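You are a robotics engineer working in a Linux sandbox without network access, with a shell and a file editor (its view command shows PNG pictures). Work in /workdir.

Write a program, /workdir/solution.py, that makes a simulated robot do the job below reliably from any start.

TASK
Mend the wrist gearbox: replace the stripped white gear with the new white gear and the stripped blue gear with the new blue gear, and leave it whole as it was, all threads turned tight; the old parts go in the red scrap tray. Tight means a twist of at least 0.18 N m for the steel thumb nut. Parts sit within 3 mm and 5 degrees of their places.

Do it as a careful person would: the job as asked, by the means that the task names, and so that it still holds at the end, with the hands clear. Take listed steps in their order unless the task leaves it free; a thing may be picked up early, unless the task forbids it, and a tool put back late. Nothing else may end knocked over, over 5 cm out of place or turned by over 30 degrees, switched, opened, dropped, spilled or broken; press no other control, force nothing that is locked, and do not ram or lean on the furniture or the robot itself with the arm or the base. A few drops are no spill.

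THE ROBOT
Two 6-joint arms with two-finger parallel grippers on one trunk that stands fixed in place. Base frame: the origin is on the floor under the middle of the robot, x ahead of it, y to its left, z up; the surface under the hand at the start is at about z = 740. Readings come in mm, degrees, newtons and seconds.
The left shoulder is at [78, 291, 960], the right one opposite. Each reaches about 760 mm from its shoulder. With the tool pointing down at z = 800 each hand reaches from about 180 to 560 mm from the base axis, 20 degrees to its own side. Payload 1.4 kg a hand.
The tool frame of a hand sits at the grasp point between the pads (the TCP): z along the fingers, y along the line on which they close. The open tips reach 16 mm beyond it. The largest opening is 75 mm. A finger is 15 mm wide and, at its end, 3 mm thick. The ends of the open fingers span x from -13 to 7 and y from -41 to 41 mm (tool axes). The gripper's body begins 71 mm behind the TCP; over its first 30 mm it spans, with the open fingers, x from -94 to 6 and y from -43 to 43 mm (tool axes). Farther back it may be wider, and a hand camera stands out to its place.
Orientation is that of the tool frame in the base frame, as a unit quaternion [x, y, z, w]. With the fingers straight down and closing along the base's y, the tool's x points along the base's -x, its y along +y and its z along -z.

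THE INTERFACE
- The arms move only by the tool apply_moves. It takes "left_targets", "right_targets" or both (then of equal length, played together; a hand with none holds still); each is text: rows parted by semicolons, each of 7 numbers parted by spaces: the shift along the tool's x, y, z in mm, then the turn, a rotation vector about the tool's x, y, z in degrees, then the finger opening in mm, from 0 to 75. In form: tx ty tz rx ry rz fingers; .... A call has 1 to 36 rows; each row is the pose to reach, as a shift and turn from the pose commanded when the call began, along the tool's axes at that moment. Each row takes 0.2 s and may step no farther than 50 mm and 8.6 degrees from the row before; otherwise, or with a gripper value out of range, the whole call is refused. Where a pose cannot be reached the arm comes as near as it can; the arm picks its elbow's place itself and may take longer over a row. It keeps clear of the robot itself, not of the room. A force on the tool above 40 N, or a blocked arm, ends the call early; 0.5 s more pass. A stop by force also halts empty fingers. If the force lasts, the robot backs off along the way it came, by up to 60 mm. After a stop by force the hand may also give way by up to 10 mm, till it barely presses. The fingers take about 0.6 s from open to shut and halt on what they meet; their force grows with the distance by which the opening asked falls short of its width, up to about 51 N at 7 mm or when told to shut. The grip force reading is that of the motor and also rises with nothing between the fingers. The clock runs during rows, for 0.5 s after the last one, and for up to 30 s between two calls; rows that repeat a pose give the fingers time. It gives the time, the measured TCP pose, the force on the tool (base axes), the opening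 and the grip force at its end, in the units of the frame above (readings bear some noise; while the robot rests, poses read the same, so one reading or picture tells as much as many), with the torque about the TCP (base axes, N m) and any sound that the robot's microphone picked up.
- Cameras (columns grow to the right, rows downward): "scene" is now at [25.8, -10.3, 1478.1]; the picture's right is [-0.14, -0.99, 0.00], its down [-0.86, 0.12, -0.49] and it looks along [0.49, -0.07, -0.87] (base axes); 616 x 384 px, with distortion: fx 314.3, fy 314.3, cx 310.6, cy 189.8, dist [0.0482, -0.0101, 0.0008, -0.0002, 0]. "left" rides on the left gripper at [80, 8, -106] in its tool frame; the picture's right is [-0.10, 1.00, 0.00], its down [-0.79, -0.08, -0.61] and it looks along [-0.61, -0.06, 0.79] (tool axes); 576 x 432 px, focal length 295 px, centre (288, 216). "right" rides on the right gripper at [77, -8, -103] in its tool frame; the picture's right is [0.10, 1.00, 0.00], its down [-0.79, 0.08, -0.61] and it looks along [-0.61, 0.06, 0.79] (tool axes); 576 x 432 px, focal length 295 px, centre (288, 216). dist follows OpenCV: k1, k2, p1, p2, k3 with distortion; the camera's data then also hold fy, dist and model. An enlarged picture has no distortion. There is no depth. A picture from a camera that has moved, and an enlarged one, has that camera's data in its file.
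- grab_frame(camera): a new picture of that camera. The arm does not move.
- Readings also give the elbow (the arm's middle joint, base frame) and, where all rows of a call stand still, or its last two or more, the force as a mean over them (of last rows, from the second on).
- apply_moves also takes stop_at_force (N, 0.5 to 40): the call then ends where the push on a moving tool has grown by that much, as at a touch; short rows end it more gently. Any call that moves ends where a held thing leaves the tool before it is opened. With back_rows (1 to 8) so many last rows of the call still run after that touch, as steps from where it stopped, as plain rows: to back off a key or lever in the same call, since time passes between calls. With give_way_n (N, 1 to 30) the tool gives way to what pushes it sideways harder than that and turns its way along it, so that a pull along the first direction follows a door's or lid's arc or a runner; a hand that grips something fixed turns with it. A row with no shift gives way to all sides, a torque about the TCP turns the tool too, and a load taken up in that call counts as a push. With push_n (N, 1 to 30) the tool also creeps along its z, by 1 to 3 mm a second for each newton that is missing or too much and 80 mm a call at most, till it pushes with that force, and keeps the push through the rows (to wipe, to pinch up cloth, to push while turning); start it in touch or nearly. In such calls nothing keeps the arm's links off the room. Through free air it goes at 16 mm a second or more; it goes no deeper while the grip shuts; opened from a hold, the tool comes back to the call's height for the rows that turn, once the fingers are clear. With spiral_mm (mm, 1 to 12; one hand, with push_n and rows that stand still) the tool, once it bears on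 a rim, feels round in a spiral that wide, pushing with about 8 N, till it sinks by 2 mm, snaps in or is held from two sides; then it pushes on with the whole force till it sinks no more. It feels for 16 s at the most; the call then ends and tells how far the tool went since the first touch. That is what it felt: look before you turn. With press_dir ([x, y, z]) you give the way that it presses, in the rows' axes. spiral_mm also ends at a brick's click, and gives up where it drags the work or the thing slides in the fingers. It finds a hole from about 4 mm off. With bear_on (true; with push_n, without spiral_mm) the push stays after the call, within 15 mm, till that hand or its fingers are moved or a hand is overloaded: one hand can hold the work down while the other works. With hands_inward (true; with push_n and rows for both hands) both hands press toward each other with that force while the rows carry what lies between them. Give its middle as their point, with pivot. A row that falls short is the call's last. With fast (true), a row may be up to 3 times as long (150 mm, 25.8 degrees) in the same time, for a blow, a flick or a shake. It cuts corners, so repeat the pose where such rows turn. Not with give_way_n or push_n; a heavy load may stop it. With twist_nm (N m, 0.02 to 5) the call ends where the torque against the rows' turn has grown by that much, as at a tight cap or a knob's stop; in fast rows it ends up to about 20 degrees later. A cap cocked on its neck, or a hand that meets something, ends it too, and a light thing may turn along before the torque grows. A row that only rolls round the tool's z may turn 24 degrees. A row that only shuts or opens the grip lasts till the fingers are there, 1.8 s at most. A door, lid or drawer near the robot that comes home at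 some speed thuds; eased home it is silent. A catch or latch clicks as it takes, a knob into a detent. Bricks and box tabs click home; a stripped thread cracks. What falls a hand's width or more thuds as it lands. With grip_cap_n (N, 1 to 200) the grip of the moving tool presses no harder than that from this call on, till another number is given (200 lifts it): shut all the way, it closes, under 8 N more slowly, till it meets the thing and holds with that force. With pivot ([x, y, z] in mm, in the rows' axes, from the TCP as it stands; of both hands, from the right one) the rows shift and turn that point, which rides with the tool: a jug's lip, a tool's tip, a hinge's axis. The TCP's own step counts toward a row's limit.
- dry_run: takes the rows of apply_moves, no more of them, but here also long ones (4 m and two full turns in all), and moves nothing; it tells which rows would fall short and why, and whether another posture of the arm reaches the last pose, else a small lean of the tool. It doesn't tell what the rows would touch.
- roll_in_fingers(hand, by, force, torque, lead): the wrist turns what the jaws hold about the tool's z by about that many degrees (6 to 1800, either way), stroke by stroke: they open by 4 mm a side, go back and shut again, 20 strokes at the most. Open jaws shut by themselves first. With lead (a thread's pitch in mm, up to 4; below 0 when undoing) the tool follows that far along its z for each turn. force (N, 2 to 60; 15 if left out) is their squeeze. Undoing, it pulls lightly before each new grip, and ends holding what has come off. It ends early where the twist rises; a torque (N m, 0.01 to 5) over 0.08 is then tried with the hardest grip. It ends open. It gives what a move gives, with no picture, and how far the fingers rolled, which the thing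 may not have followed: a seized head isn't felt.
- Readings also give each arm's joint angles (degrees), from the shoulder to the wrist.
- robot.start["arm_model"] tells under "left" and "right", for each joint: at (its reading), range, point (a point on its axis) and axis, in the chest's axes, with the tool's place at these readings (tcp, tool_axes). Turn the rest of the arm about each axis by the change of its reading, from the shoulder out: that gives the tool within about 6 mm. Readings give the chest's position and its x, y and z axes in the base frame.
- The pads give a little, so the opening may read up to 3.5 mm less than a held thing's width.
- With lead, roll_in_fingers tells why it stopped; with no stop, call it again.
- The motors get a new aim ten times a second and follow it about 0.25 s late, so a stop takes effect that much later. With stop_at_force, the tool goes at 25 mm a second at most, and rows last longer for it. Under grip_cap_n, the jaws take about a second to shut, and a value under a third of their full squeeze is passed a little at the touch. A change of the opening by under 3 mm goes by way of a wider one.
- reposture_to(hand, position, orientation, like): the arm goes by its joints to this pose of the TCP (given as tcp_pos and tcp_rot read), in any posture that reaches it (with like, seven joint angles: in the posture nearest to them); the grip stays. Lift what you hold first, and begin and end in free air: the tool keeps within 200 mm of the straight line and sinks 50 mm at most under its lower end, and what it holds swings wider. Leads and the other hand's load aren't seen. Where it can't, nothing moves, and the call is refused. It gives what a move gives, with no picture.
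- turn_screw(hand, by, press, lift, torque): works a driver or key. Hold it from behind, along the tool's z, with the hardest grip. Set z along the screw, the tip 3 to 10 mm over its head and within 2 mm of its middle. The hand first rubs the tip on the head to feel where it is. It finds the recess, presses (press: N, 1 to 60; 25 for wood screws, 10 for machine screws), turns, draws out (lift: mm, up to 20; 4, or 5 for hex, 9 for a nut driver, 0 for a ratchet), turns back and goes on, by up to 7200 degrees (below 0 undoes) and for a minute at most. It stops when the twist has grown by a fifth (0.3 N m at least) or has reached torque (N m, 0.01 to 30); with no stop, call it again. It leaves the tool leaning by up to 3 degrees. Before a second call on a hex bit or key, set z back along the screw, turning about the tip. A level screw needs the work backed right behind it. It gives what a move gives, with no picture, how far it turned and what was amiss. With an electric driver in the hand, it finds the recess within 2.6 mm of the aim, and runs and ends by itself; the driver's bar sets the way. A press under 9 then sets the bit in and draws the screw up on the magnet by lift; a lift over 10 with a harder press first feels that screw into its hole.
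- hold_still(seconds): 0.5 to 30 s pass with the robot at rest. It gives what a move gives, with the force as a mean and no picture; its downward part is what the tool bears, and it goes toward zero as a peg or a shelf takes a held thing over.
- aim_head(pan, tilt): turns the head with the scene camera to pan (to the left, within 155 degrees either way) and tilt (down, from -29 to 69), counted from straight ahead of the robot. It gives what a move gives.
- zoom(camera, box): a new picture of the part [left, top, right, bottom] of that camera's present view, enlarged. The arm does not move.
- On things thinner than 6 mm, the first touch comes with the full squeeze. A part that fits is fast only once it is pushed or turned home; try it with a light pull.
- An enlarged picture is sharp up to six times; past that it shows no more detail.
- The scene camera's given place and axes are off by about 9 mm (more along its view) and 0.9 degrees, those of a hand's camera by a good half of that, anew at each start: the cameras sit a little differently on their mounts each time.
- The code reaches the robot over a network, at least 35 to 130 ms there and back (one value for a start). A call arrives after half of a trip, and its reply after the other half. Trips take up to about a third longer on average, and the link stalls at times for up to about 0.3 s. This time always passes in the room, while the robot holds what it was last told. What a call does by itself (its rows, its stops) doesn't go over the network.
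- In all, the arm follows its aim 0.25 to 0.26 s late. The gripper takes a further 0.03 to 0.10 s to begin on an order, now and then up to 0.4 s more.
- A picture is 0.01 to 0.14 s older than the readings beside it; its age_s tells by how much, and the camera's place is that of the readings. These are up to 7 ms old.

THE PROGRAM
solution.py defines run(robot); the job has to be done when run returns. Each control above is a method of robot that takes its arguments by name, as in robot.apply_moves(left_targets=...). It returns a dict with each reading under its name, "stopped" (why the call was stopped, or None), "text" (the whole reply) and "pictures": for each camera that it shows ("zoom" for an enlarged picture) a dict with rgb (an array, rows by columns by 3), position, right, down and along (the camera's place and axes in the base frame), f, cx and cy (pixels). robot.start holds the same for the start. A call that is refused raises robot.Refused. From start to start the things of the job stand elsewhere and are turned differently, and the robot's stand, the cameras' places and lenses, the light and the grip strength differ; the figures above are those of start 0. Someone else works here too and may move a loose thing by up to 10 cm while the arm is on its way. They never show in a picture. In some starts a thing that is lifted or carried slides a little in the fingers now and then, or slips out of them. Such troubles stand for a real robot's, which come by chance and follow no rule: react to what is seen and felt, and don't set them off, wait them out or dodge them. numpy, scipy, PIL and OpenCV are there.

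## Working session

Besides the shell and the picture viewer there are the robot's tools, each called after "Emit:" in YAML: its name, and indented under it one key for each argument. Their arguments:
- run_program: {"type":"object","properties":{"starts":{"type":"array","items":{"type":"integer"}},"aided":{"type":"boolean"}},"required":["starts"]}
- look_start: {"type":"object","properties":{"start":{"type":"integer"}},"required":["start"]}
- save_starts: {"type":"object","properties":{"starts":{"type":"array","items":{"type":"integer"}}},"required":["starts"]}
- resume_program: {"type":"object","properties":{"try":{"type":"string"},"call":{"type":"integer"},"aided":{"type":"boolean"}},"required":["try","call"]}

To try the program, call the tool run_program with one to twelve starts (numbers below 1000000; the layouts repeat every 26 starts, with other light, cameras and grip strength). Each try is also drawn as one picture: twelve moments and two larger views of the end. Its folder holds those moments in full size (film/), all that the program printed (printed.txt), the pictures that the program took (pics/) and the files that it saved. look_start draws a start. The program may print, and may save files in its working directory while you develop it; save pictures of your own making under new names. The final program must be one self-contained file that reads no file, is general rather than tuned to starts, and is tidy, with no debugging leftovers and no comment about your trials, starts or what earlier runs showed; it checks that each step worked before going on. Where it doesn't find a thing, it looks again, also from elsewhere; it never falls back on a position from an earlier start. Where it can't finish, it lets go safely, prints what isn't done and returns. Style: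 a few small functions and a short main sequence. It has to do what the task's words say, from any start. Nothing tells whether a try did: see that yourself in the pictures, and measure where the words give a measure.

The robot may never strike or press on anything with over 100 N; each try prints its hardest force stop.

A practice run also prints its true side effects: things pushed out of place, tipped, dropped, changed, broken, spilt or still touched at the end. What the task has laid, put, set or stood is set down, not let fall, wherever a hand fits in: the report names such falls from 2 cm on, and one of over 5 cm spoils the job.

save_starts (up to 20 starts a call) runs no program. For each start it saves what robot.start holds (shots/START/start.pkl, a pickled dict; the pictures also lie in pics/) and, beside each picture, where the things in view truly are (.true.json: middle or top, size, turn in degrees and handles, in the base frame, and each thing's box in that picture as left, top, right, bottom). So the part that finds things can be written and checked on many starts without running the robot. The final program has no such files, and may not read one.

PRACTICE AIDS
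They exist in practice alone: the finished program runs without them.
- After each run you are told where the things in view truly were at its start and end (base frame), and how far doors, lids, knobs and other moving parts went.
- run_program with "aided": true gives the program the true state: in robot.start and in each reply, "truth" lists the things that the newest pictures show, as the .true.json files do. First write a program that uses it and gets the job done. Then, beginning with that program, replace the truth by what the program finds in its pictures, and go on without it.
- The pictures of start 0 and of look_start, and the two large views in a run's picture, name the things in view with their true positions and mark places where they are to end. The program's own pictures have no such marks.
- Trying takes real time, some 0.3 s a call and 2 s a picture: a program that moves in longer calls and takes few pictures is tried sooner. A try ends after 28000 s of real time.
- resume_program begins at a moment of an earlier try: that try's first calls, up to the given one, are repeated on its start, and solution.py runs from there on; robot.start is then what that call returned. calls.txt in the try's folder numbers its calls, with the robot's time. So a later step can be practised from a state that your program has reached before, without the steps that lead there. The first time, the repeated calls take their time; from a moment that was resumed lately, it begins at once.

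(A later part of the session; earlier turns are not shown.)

```bash
cd /workdir; ls; ls dev; wc -l dev/mend.py; cat dev/cfg.json; cat dev/wrapper.py
```

```text
dev
pics
runs
shots
solution.py
start0
tab.py
P.pkl
__pycache__
armfit.py
barefit.py
base.py
boxfit.py
bundle.py
cams.py
cfg.json
dbgsurvey.py
dropdata.py
drops.py
ed.py
exp.py
fingfit.py
fit0.py
fit1.py
gearfit.py
geo.py
hand.py
harness.py
kin.py
mend.py
mend_v1.py
mend_v2.py
mend_v3.py
model.py
nutfit.py
offhunt.py
offhunt2.py
offhunt3.py
offplan.py
offsurvey.py
ov.py
parts.py
poses.pkl
rect.py
regress.py
replay.py
slides.py
sum.py
t.png
t2.png
tile.py
vis.py
wrapper.py
wrapper_drops.py
1523 dev/mend.py
{}
import sys
sys.path.insert(0, '/workdir/dev')
import harness


def run(robot):
    harness.run(robot)
```

```bash
cd /workdir; sed -n 1,520p dev/mend.py
```

```text
"""Mend the wrist gearbox: swap its two stripped gears and close it up again.

Lengths are in mm and angles in degrees. A pose is a 4x4 matrix, in the base frame
unless said otherwise. Things are located by fitting their outlines to the edges in
a picture. Each look at the gearbox also corrects the arm's idea of its own pose.
"""
from copy import deepcopy
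from itertools import islice, product
from operator import itemgetter

import cv2
import numpy as np
from numpy.linalg import inv, norm
from scipy.spatial.transform import Rotation
from scipy.stats import qmc

TABLE = 740.0           # height of the work surface
TRAVEL = TABLE + 150    # finger ends clear everything on it at this height
THREAD = 6              # turns (and mm) from a nut's first bite to its seat
TIGHT = 0.33            # N m read on a nut, to have 0.18 beyond the joints' friction
UP = np.array([0.0, 0.0, 1.0])
first, second = itemgetter(0), itemgetter(1)


class Mishap(Exception):
    """A step did not work out; it may be tried again."""


class Stuck(Exception):
    """The job cannot be finished."""


# ------------------------------------------------------------------ geometry

def unit(v):
    return v / norm(v, axis=-1, keepdims=True)


def pose(shift=(0, 0, 0), turn=(0, 0, 0)):
    T = np.eye(4)
    T[:3, :3] = Rotation.from_rotvec(turn, degrees=True).as_matrix()
    T[:3, 3] = shift
    return T


def frame(origin, axes):
    return pose(origin, Rotation.from_matrix(np.transpose(axes)).as_rotvec(degrees=True))


def twist(T):
    return np.r_[T[:3, 3], Rotation.from_matrix(T[:3, :3]).as_rotvec(degrees=True)]


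def apply(T, points):
    return np.asarray(points, float) @ T[:3, :3].T + T[:3, 3]


def nudge(T, shift, turn=(0, 0, 0)):
    """T shifted, and turned about its own origin, along the base's axes."""
    return pose(T[:3, 3] + shift, turn) @ pose(-T[:3, 3]) @ T


def gap(A, B):
    """The shift and turn that nudge B onto A."""
    return np.r_[A[:3, 3] - B[:3, 3], twist(A @ inv(B))[3:]]


def spin(angle):
    return pose(turn=angle * UP)


def heading(v):
    return np.degrees(np.arctan2(v[1], v[0]))


def lean(T):
    """The angle between a frame's z and the vertical."""
    return np.degrees(np.arccos(min(1, abs(T[2, 2]))))


def tipped(T):
    """The angle by which a part's axis is off the upright; 180 on its head."""
    return np.degrees(np.arccos(np.clip(T[2, 2], -1, 1)))


def tilt_of(tool):
    return np.degrees(np.arctan2(-tool[2, 0], -tool[2, 2]))


def wrap(angle):
    return (angle + 180) % 360 - 180


def aim(point, yaw, tilt):
    """The tool with its finger ends at point, leaning by tilt toward the heading yaw."""
    return pose(point, yaw * UP) @ pose(turn=(0, 180 - tilt, 0)) @ pose(-16 * UP)


# ------------------------------------------------------------------ shapes
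# An outline is an array of rows: a point on an edge, then that edge's direction.

def line(a, b, step=2.0):
    a, b = np.array(a, float), np.array(b, float)
    n = max(2, int(norm(b - a) / step))
    return np.c_[a + (np.arange(n)[:, None] + 0.5) / n * (b - a), np.tile(unit(b - a), (n, 1))]


def ring(radius, z, y=0):
    a = np.linspace(0, 2 * np.pi, max(12, int(4 * radius)), endpoint=False)
    cos, sin = np.cos(a), np.sin(a)
    return np.c_[radius * cos, radius * sin + y, 0 * a + z, -sin, cos, 0 * a]


def rectangle(x, y, z, corner=0):
    return np.vstack([line((s * x, corner - y, z), (s * x, y - corner, z), 3) for s in (-1, 1)]
                     + [line((corner - x, s * y, z), (x - corner, s * y, z)) for s in (-1, 1)])


def moved(T, outline):
    return np.c_[apply(T, outline[:, :3]), outline[:, 3:] @ T[:3, :3].T]


def teeth():
    """The outline of a 30-tooth wheel, 8 mm thick."""
    flank = np.array([[21.6, 1.02, 0, 1, -0.08, 0], [23.2, 0.65, 0, 0.92, -0.39, 0]])
    tooth = np.vstack([flank, flank * [1, -1, 1, 1, -1, 1], [23.9, 0, 0, 0, 1, 0], [20.6, 2.16, 0, -0.1, 1, 0]])
    return np.vstack([moved(pose(z * UP, angle * UP), tooth) for z in (0, 7.9) for angle in range(0, 360, 12)])


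class Rod:
    """An upright cylinder."""

    def __init__(self, radius, low, high, y=0):
        self.radius, self.low, self.high, self.axis = radius, low, high, np.array([0, y, 0.0])

    def outline(self, eye):
        toward = (eye - self.axis) * [1, 1, 0]
        cos = min(1, self.radius / norm(toward))
        along, across = unit(toward) * cos, np.cross(UP, unit(toward)) * np.sqrt(1 - cos ** 2)
        feet = [self.axis + self.radius * (along + s * across) for s in (-1, 1)]
        return np.vstack([ring(self.radius, z, self.axis[1]) for z in (self.low, self.high)]
                         + [line(p + self.low * UP, p + self.high * UP) for p in feet])

    def hides(self, points, rays):
        span = (np.array([self.low + 0.25, self.high - 0.25]) - points[:, 2:]) / rays[:, 2:]
        enter, leave = np.sort(span).clip(0, 1).T
        start, way = (points - self.axis)[:, :2], rays[:, :2]
        t = np.clip(-(start * way).sum(1) / (way ** 2).sum(1), enter, leave)
        return (leave > enter) & (norm(start + t[:, None] * way, axis=1) < self.radius - 0.25)

    def distance(self, points):
        out = norm((points - self.axis)[:, :2], axis=1) - self.radius
        return np.hypot(out.clip(0), (points[:, 2] - self.high).clip(0))


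class Block:
    """A box between two corners."""

    def __init__(self, low, high):
        self.low, self.high = np.array(low, float), np.array(high, float)

    def hides(self, points, rays):
        a, b = (self.low + 0.25 - points) / rays, (self.high - 0.25 - points) / rays
        return np.minimum(a, b).max(1).clip(0) < np.maximum(a, b).min(1).clip(max=1)

    def distance(self, points):
        return norm(points - points.clip(self.low, self.high), axis=1)


class Thing:
    """A shape with its origin in the middle of its underside, and its pose, if known.

    rods and marks make up its outline, bulk is the rest of its body, top is the flat
    outline by which it is spotted from afar, and tint is its log colour over the table's.
    """

    def __init__(self, name, top, tint, rods=(), bulk=(), marks=()):
        self.name, self.top, self.tint = name, top, np.array(tint)
        self.rods, self.solids, self.marks = list(rods), [*rods, *bulk], list(marks)
        radii = norm(top[:, :2], axis=1)
        self.round, self.size, self.height = np.ptp(radii) < 1, radii.max(), top[0, 2]
        self.pose = None

    def outline(self, eye):
        return np.vstack([rod.outline(eye) for rod in self.rods] + self.marks)

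    def hull(self, place):
        return apply(place, self.outline(np.array([500.0, 0, 500]))[:, :3])

    def hides(self, points, eye, place):
        points, eye = apply(inv(place), points), apply(inv(place), eye)
        return np.any([solid.hides(points, eye - points + 1e-6) for solid in self.solids], axis=0)

    def distance(self, points):
        points = apply(inv(self.pose), points)
        return np.min([solid.distance(points) for solid in self.solids], axis=0)


class Part(Thing):
    """A loose part of the gearbox.

    seat is its (y, z) there and entry the height of the pin that it goes onto. neck is
    the height from which up it is gripped, with its width there; rim is the same for its
    widest place, by which it is taken when it has fallen over.
    """

    def __init__(self, name, seat, entry, neck, rim, **shape):
        super().__init__(name, **shape)
        self.seat, self.entry, self.neck, self.rim = pose((0, *seat)), entry, neck, rim
        self.where, self.width, self.lost_at = 'gearbox', neck[1], None

    @property
    def opening(self):
        return self.width + 13

    def doubt(self, shift, turn):
        """The spreads of its pose. Round its own axis, a round part is known to a tooth's pitch."""
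        return [shift, shift, shift, turn, turn, 3.6 if self.round else min(turn, 2)]

    def lose(self):
        self.where, self.pose, self.lost_at = 'loose', None, self.pose[:3, 3]

    def attitudes(self):
        """Turns that cover the ways in which it can come to lie."""
        if not self.round:
            return [spin(yaw) for yaw in range(-90, 90, 3)]
        return [spin(137.5 * k) @ pose(turn=(0, np.degrees(np.arccos(1 - k / 200)), 0)) for k in range(401)]

    def grasp(self, yaw, tilt):
        """The tool's pose on it. The flatter the fingers lie, the farther in and up they go."""
        top = max([self.height] + [rod.high for rod in self.rods])
        height = np.interp(tilt, (45, 62), (self.neck[0] + 5.5 * np.sin(np.radians(tilt)), top - 2))
        return aim(apply(spin(yaw), (np.interp(tilt, (25, 55), (0, 3.5)), 0, height)), yaw, tilt)


def gear(name, tint, seat, hub_radius, hub_low, grip_z):
    high = 79 - seat[1]
    return Part(name, seat, 88.5, (grip_z, 2 * hub_radius - 1), (4, 46.5), top=ring(23, 8), tint=tint,
                rods=[Rod(hub_radius, hub_low, high)], bulk=[Rod(22.5, 0, 7.9), Rod(10.5, 8, hub_low)],
                marks=[teeth(), ring(3.15, high), ring(3.15, 0)])


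def thumb_nut(name, y):
    return Part(name, (y, 88), 100, (4, 25), (10, 25), top=ring(13, 15), tint=(-0.4, -0.3, -0.2),
                rods=[Rod(13, 5, 15), Rod(7.3, 0, 5)],
                marks=[moved(spin(angle), ring(3.2, z)) for angle in (0, 15) for z in (0, 15)])


def bearing_bar():
    top = rectangle(14.9, 101.9, 8)
    holes = [ring(3.5, 8, y) for y in (-88, -31.5, 0, 31.5, 88)]
    return Part('bearing bar', (0, 80), 100, (0.5, 30), (4, 30), top=top, tint=(-0.9, -0.85, -0.75),
                bulk=[Block((-14.9, -101.9, 0), (14.9, 101.9, 8))],
                marks=[top, rectangle(14.9, 101.9, 0), *holes])


def casing():
    label = [(-30.4, 9.2, 6), (-30.4, -72.2, 6), (-30.4, -72.2, 26.3), (-30.4, 9.2, 26.3)]
    rods, marks = [], [line(label[i - 1], label[i], 2.5) for i in range(4)]
    for s in (-1, 1):
        rods += [Rod(6.95, 40, 80, 88 * s), Rod(2.95, 80, 98.3, 88 * s)]
        marks += [ring(1.9, 99.9, 88 * s), ring(4.55, 8.5, 114 * s),
                  line((-10, 123.7 * s, 5.5), (10, 123.7 * s, 5.5))]
    for y, collar in ((-31.5, 58.8), (0, 49.8), (31.5, 40.9)):
        rods += [Rod(5.5, 40, collar, y), Rod(3, collar, 85.3, y)]
        marks += [ring(1.4, 88.5, y)]
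    bulk = [Block((-30, -102, 0), (30, 102, 39.5)), Block((-12, -124, 0), (12, 124, 5.5)),
            Block((30, 48, 0), (83, 78, 36)), Rod(10.5, 40, 49, 63)]
    return Thing('gearbox', rectangle(14.9, 101.9, 88), (-0.9, -0.85, -0.75), rods, bulk, marks)


def scrap_tray():
    rim = rectangle(54.5, 74.5, 27.5, corner=12)
    walls = [Block((x - 1, -73, 0), (x + 1, 73, 27.5)) for x in (-52, 52)]
    walls += [Block((-53, y - 1, 0), (53, y + 1, 27.5)) for y in (-72, 72)]
    return Thing('red scrap tray', rim, (0, -0.7, -0.65), bulk=[Block((-52, -72, 0), (52, 72, 4)), *walls],
                 marks=[rim, rectangle(53.5, 73.5, 3, corner=12)])


# ------------------------------------------------------------------ fitting outlines

class View:
    """A picture with the pose of its camera. Pixels under the given hulls are not used."""

    def __init__(self, picture, camera, hulls=()):
        self.image = cv2.GaussianBlur(picture['rgb'].astype(np.float32), (0, 0), 0.8)
        self.camera, self.eye, self.f = camera, camera[:3, 3], picture['f']
        self.centre = np.array([picture['cx'], picture['cy']]) - 0.5
        self.size = np.array(self.image.shape[1::-1])
        self.clear = np.zeros(self.image.shape[:2], np.uint8)
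        self.clear[3:-3, 3:-3] = 1
        self.mask(hulls)

    def mask(self, hulls):
        for hull in hulls:
            cv2.fillConvexPoly(self.clear, cv2.convexHull(self.project(hull).astype(np.int32)), 0)

    def project(self, points):
        p = apply(inv(self.camera), points)
        return p[..., :2] / p[..., 2:].clip(1) * self.f + self.centre

    def sample(self, uv):
        return cv2.remap(self.image, uv.astype(np.float32), None, cv2.INTER_LINEAR,
                         borderMode=cv2.BORDER_REPLICATE)

    def shows(self, uv):
        uv = uv.clip(0, self.size - 1).astype(int)
        return self.clear[uv[..., 1], uv[..., 0]] > 0

    def slid(self, T, point, uv):
        """The pose T swung round the eye till its point is at the pixel uv."""
        ray = self.camera[:3, :3] @ np.r_[(uv - self.centre) / self.f, 1]
        turn = np.degrees(np.cross(unit(apply(T, point) - self.eye), unit(ray)))
        return pose(self.eye, turn) @ pose(-self.eye) @ T

    def trace(self, outline, everywhere=False):
        """Which rows of an outline are in the clear (or anywhere in the picture), their pixels and normals."""
        uv = self.project(outline[:, :3])
        along = unit(self.project(outline[:, :3] + 0.05 * outline[:, 3:]) - uv + 1e-12)
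        seen = ((uv > 0) & (uv < self.size - 1)).all(1) if everywhere else self.shows(uv)
        seen &= abs((unit(outline[:, :3] - self.eye) * outline[:, 3:]).sum(1)) < 0.95       # not end on
        return seen, uv[seen], along[seen, ::-1] * [1, -1]

    def crossings(self, uv, normals, reach):
        """Offsets and strengths (0 to 1) of the picture's edges along each normal."""
        steps = np.arange(-reach - 2, reach + 3)
        across = uv[:, None] + steps[:, None] * normals[:, None]
        profile = np.mean([self.sample(across + k * normals[:, None, ::-1] * [1, -1]) for k in range(-2, 3)], 0)
        slope = norm(profile[:, 2:] - profile[:, :-2], axis=2)
        a, b, c = slope[:, :-2], slope[:, 1:-1], slope[:, 2:]
        peak = (b > a) & (b >= c)
        contrast = (b / (profile[:, 2:-2].mean(2) + 25)) ** 2
        return (steps[2:-2] + peak * 0.5 * (a - c) / np.minimum(a - 2 * b + c, -1e-9),
                peak * contrast / (contrast + 0.06 ** 2))


def edge_maps(image, clear, shrink):
    """How much more edge than usual each pixel has, for twelve directions."""
    smooth = cv2.GaussianBlur(np.log(image + 25), (0, 0), 0.4 * shrink)
    gx, gy = cv2.Sobel(smooth, -1, 1, 0) / 4, cv2.Sobel(smooth, -1, 0, 1) / 4
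    xx, xy, yy = (gx * gx).sum(2), (gx * gy).sum(2), (gy * gy).sum(2)
    maps = []
    for angle in np.arange(12) * np.pi / 6:
        aligned = ((xx - yy) * np.cos(angle) + 2 * xy * np.sin(angle)).clip(0) / (xx + yy + 1e-9)
        edge = (aligned ** 4 * (xx + yy) / (xx + yy + 0.06 ** 2) * clear).astype(np.float32)
        edge = cv2.resize(edge, None, fx=1 / shrink, fy=1 / shrink, interpolation=cv2.INTER_AREA)
        maps.append(cv2.GaussianBlur(edge, (0, 0), 0.8) - 0.7 * cv2.blur(edge, (13, 13)))
    return np.array(maps)


def direction_bins(normals):
    return np.round(np.arctan2(normals[:, 1], normals[:, 0]) / np.pi * 12).astype(int) % 12


def agreement(normals, values):
    """The mean of values over an outline's points; low unless its edges along and across both have their share."""
    main = np.linalg.eigh(normals.T @ normals)[1][:, 1]
    along = (normals @ main) ** 2
    weights = np.array([along / (along.sum() + 3), (1 - along) / (len(along) - along.sum() + 3)], np.float32)
    return np.sqrt(np.tensordot(weights, values, 1).clip(0).prod(0))


def best_matches(view, trials, middle, reach, least=-1):
    """Slide outlines, each at a trial pose, over the picture by up to reach pixels: the six best poses."""
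    shrink = 2 if reach < 70 else 3
    r = int(reach / shrink)
    maps = np.pad(edge_maps(view.image, view.clear, shrink), ((0, 0), (r, r + 1), (r, r + 1)))
    windows = np.lib.stride_tricks.sliding_window_view(maps, (2 * r + 1, 2 * r + 1), (1, 2))
    pixel, ranked = view.project(middle), []
    for outline, T in trials:
        centre = outline[:, :3].mean(0)
        T = view.slid(T, centre, pixel)
        uv, normals = view.trace(moved(T, outline), everywhere=True)[1:]
        u, v = np.round((uv + 0.5) / shrink - 0.5).astype(int).T
        match = agreement(normals, windows[direction_bins(normals), v, u])
        shift = (np.array(np.unravel_index(match.argmax(), match.shape))[::-1] - r) * shrink
        ranked.append((match.max(), view.slid(T, centre, pixel + shift)))
    return [T for score, T in sorted(ranked, key=first, reverse=True)[:6] if score > least]


def refine(views, outline, T, guess, doubt, slack):
    """Pull an outline onto the edges within slack pixels: pose, score (0 to 1), covariance."""
    for tolerance in np.geomspace(slack, 0.7, 2 + int(2 * np.log(slack))):
        matches = []
        for view in views:
            width = max(0.7, tolerance * (view.f / views[0].f) ** 0.5)
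            seen, uv, normals = view.trace(moved(T, outline))
            if seen.any():
                matches.append((view, width, outline[seen, :3], uv, normals,
                                *view.crossings(uv, normals, int(2.5 * width) + 2)))
        for _ in range(3):
            hessian, hits = inv(doubt), []
            pull = -hessian @ twist(inv(guess) @ T)
            for view, width, points, uv, normals, offsets, strengths in matches:
                misses = offsets - ((view.project(apply(T, points)) - uv) * normals).sum(1)[:, None]
                weights = strengths * np.exp(-0.5 * (misses / width) ** 2)
                miss, hit = misses[np.arange(len(uv)), weights.argmax(1)], weights.max(1)
                in_camera = inv(view.camera) @ T
                p = apply(in_camera, points)
                slope = np.c_[normals, -(normals * p[:, :2]).sum(1) / p[:, 2]] * view.f / p[:, 2:]
                slope = slope @ in_camera[:3, :3]
                J = np.c_[slope, np.radians(np.cross(points, slope))]
                weighted = J.T * hit / (2 * width) ** 2
                hessian, pull = hessian + weighted @ J, pull + weighted @ miss
                hits.append(agreement(normals, hit))
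            step = np.linalg.solve(hessian, pull)
            T = T @ pose(step[:3], step[3:])
    return T, np.mean(hits or [0]), inv(hessian)


def fit(views, outline, guess, doubt):
    """Fit an outline whose pose is guess, with the covariance doubt in its own frame."""
    doubt = np.diag(np.square(doubt)) if np.ndim(doubt) == 1 else doubt
    middle, best = outline[:, :3].mean(0), (guess, -1, doubt)
    shifts = [views[0].project(apply(guess @ pose(x[:3], x[3:]), middle)) for x in np.linalg.cholesky(doubt).T]
    spread = norm(shifts - views[0].project(apply(guess, middle)))
    for share in (1, 0.5, 0.25):
        samples = (qmc.Halton(6, seed=0).random(64) - 0.5) * 3.4 * share @ np.linalg.cholesky(doubt).T
        starts = best_matches(views[0], [(outline, best[0] @ pose(x[:3], x[3:])) for x in samples],
                              apply(best[0], middle), min(150, 8 + 2.2 * share * spread))
        T = max((refine(views[:1], outline, T, guess, doubt, 3) for T in starts), key=second)[0]
        best = max(best, refine(views, outline, T, guess, doubt, 1.5), key=second)
        if not 0.25 < best[1] < 0.62:
            break
    return best


# ------------------------------------------------------------------ cameras

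class Camera:
    """The head's camera, or that of a hand."""

    def __init__(self, robot, name, hand=None):
        self.robot, self.name, self.hand = robot, name, hand
        self.picture = robot.start['pictures'][name]

    def pose(self):
        if self.hand:
            return self.hand.camera_pose()
        return frame(self.picture['position'], [self.picture[axis] for axis in ('right', 'down', 'along')])

    def view(self, picture):
        return View(picture, self.pose(), self.hand.finger_hulls() if self.hand else ())

    def wide(self):
        if self.hand:
            self.hand.settle()
        self.picture = self.robot.grab_frame(camera=self.name)['pictures'][self.name]
        return self.view(self.picture)

    def zoom(self, point, half_width):
        """A picture that reaches half_width mm to the left and right of point."""
        if self.hand:
            self.hand.settle()
        wide = View(self.picture, self.pose())
        depth = max(50, apply(inv(wide.camera), point)[2])
        half = np.clip(half_width / depth * wide.f / wide.size[0], 0.08, 0.49) * wide.size
        centre = wide.project(point).clip(half, wide.size - half)
        box = [int(edge) for edge in np.r_[centre - half, centre + half]]
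        return self.view(self.robot.zoom(camera=self.name, box=box)['pictures']['zoom'])


class Survey:
    """Views of the bench, laid out as a map seen from above."""
    CELL = 2
    GRID = np.dstack(np.meshgrid(np.arange(240, 860, CELL), np.arange(-620, 620, CELL)))

    def __init__(self, views):
        self.views = views

    def map(self, height):
        points = np.dstack([self.GRID, np.full(self.GRID.shape[:2], TABLE + height)])
        image, known = np.zeros(points.shape, np.float32), np.zeros(points.shape[:2], np.uint8)
        for view in self.views:
            uv = view.project(points)
            fresh = view.shows(uv) & (known == 0)
            image[fresh], known[fresh] = view.sample(uv)[fresh], 1
        return image, cv2.erode(known, np.ones((5, 5)))

    def read(self, layer, points):
        u, v = np.moveaxis(((points[..., :2] - self.GRID[0, 0]) / self.CELL).astype(int), -1, 0)
        return layer[v.clip(0, layer.shape[0] - 1), u.clip(0, layer.shape[1] - 1)]

    def peaks(self, layer, apart):
        """The cells of a layer's peaks, the highest first."""
        while layer.max() > 0:
            cell = np.unravel_index(layer.argmax(), layer.shape)
            yield cell
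            layer = layer * (norm(self.GRID - self.GRID[cell], axis=2) > apart)

    def slope(self, image):
        smooth = cv2.GaussianBlur(np.log(image + 25), (0, 0), 0.7)
        return np.hypot(norm(cv2.Sobel(smooth, -1, 1, 0), axis=2), norm(cv2.Sobel(smooth, -1, 0, 1), axis=2))

    def covered(self, things, margin):
        """The cells of the table that things hide, and those within a margin of them."""
        floor = np.dstack([self.GRID, np.full(self.GRID.shape[:2], TABLE)]).reshape(-1, 3)
        hidden = np.any([thing.hides(floor, self.views[0].eye, thing.pose) for thing in things], axis=0)
        return cv2.dilate(hidden.reshape(self.GRID.shape[:2]).astype(np.uint8), np.ones((margin + 1,) * 2))

    def spots(self, thing):
        """The poses at which the map looks most like the top of a thing, best first."""
        image, known = self.map(thing.height)
        maps = np.pad(edge_maps(image, known, 1), ((0, 0), (60, 60), (60, 60)))
        windows = np.lib.stride_tricks.sliding_window_view(maps, known.shape, (1, 2))
        tint = np.log(image + 25) - np.log(cv2.medianBlur(image.astype(np.uint8), 151) + 25.0)
        like = np.exp(-(norm(tint - thing.tint, axis=2) / (0.3 + 0.4 * norm(thing.tint))) ** 2)
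        yaws, scores = range(-90, -89 if thing.round else 90, 3), []
        for yaw in yaws:
            top = moved(spin(yaw), thing.top)
            cells = np.round(top[:, :2] / self.CELL).astype(int) + 60
            bins = direction_bins(top[:, 4:2:-1] * [1, -1])
            inside = cv2.fillConvexPoly(np.zeros((121, 121)), cv2.convexHull(cells.astype(np.int32)), 1)
            scores.append(sum(windows[b, v, u] for b, (u, v) in zip(bins, cells)) / len(top)
                          * cv2.filter2D(like, -1, inside / inside.sum()))
        return [pose((*self.GRID[cell], TABLE), yaws[np.argmax([score[cell] for score in scores])] * UP)
                for cell in islice(self.peaks(np.max(scores, axis=0), 1.5 * thing.size), 6)]

    def room(self, things):
        """Each cell's distance from what is neither bare table nor one of things; below 0 inside it."""
```

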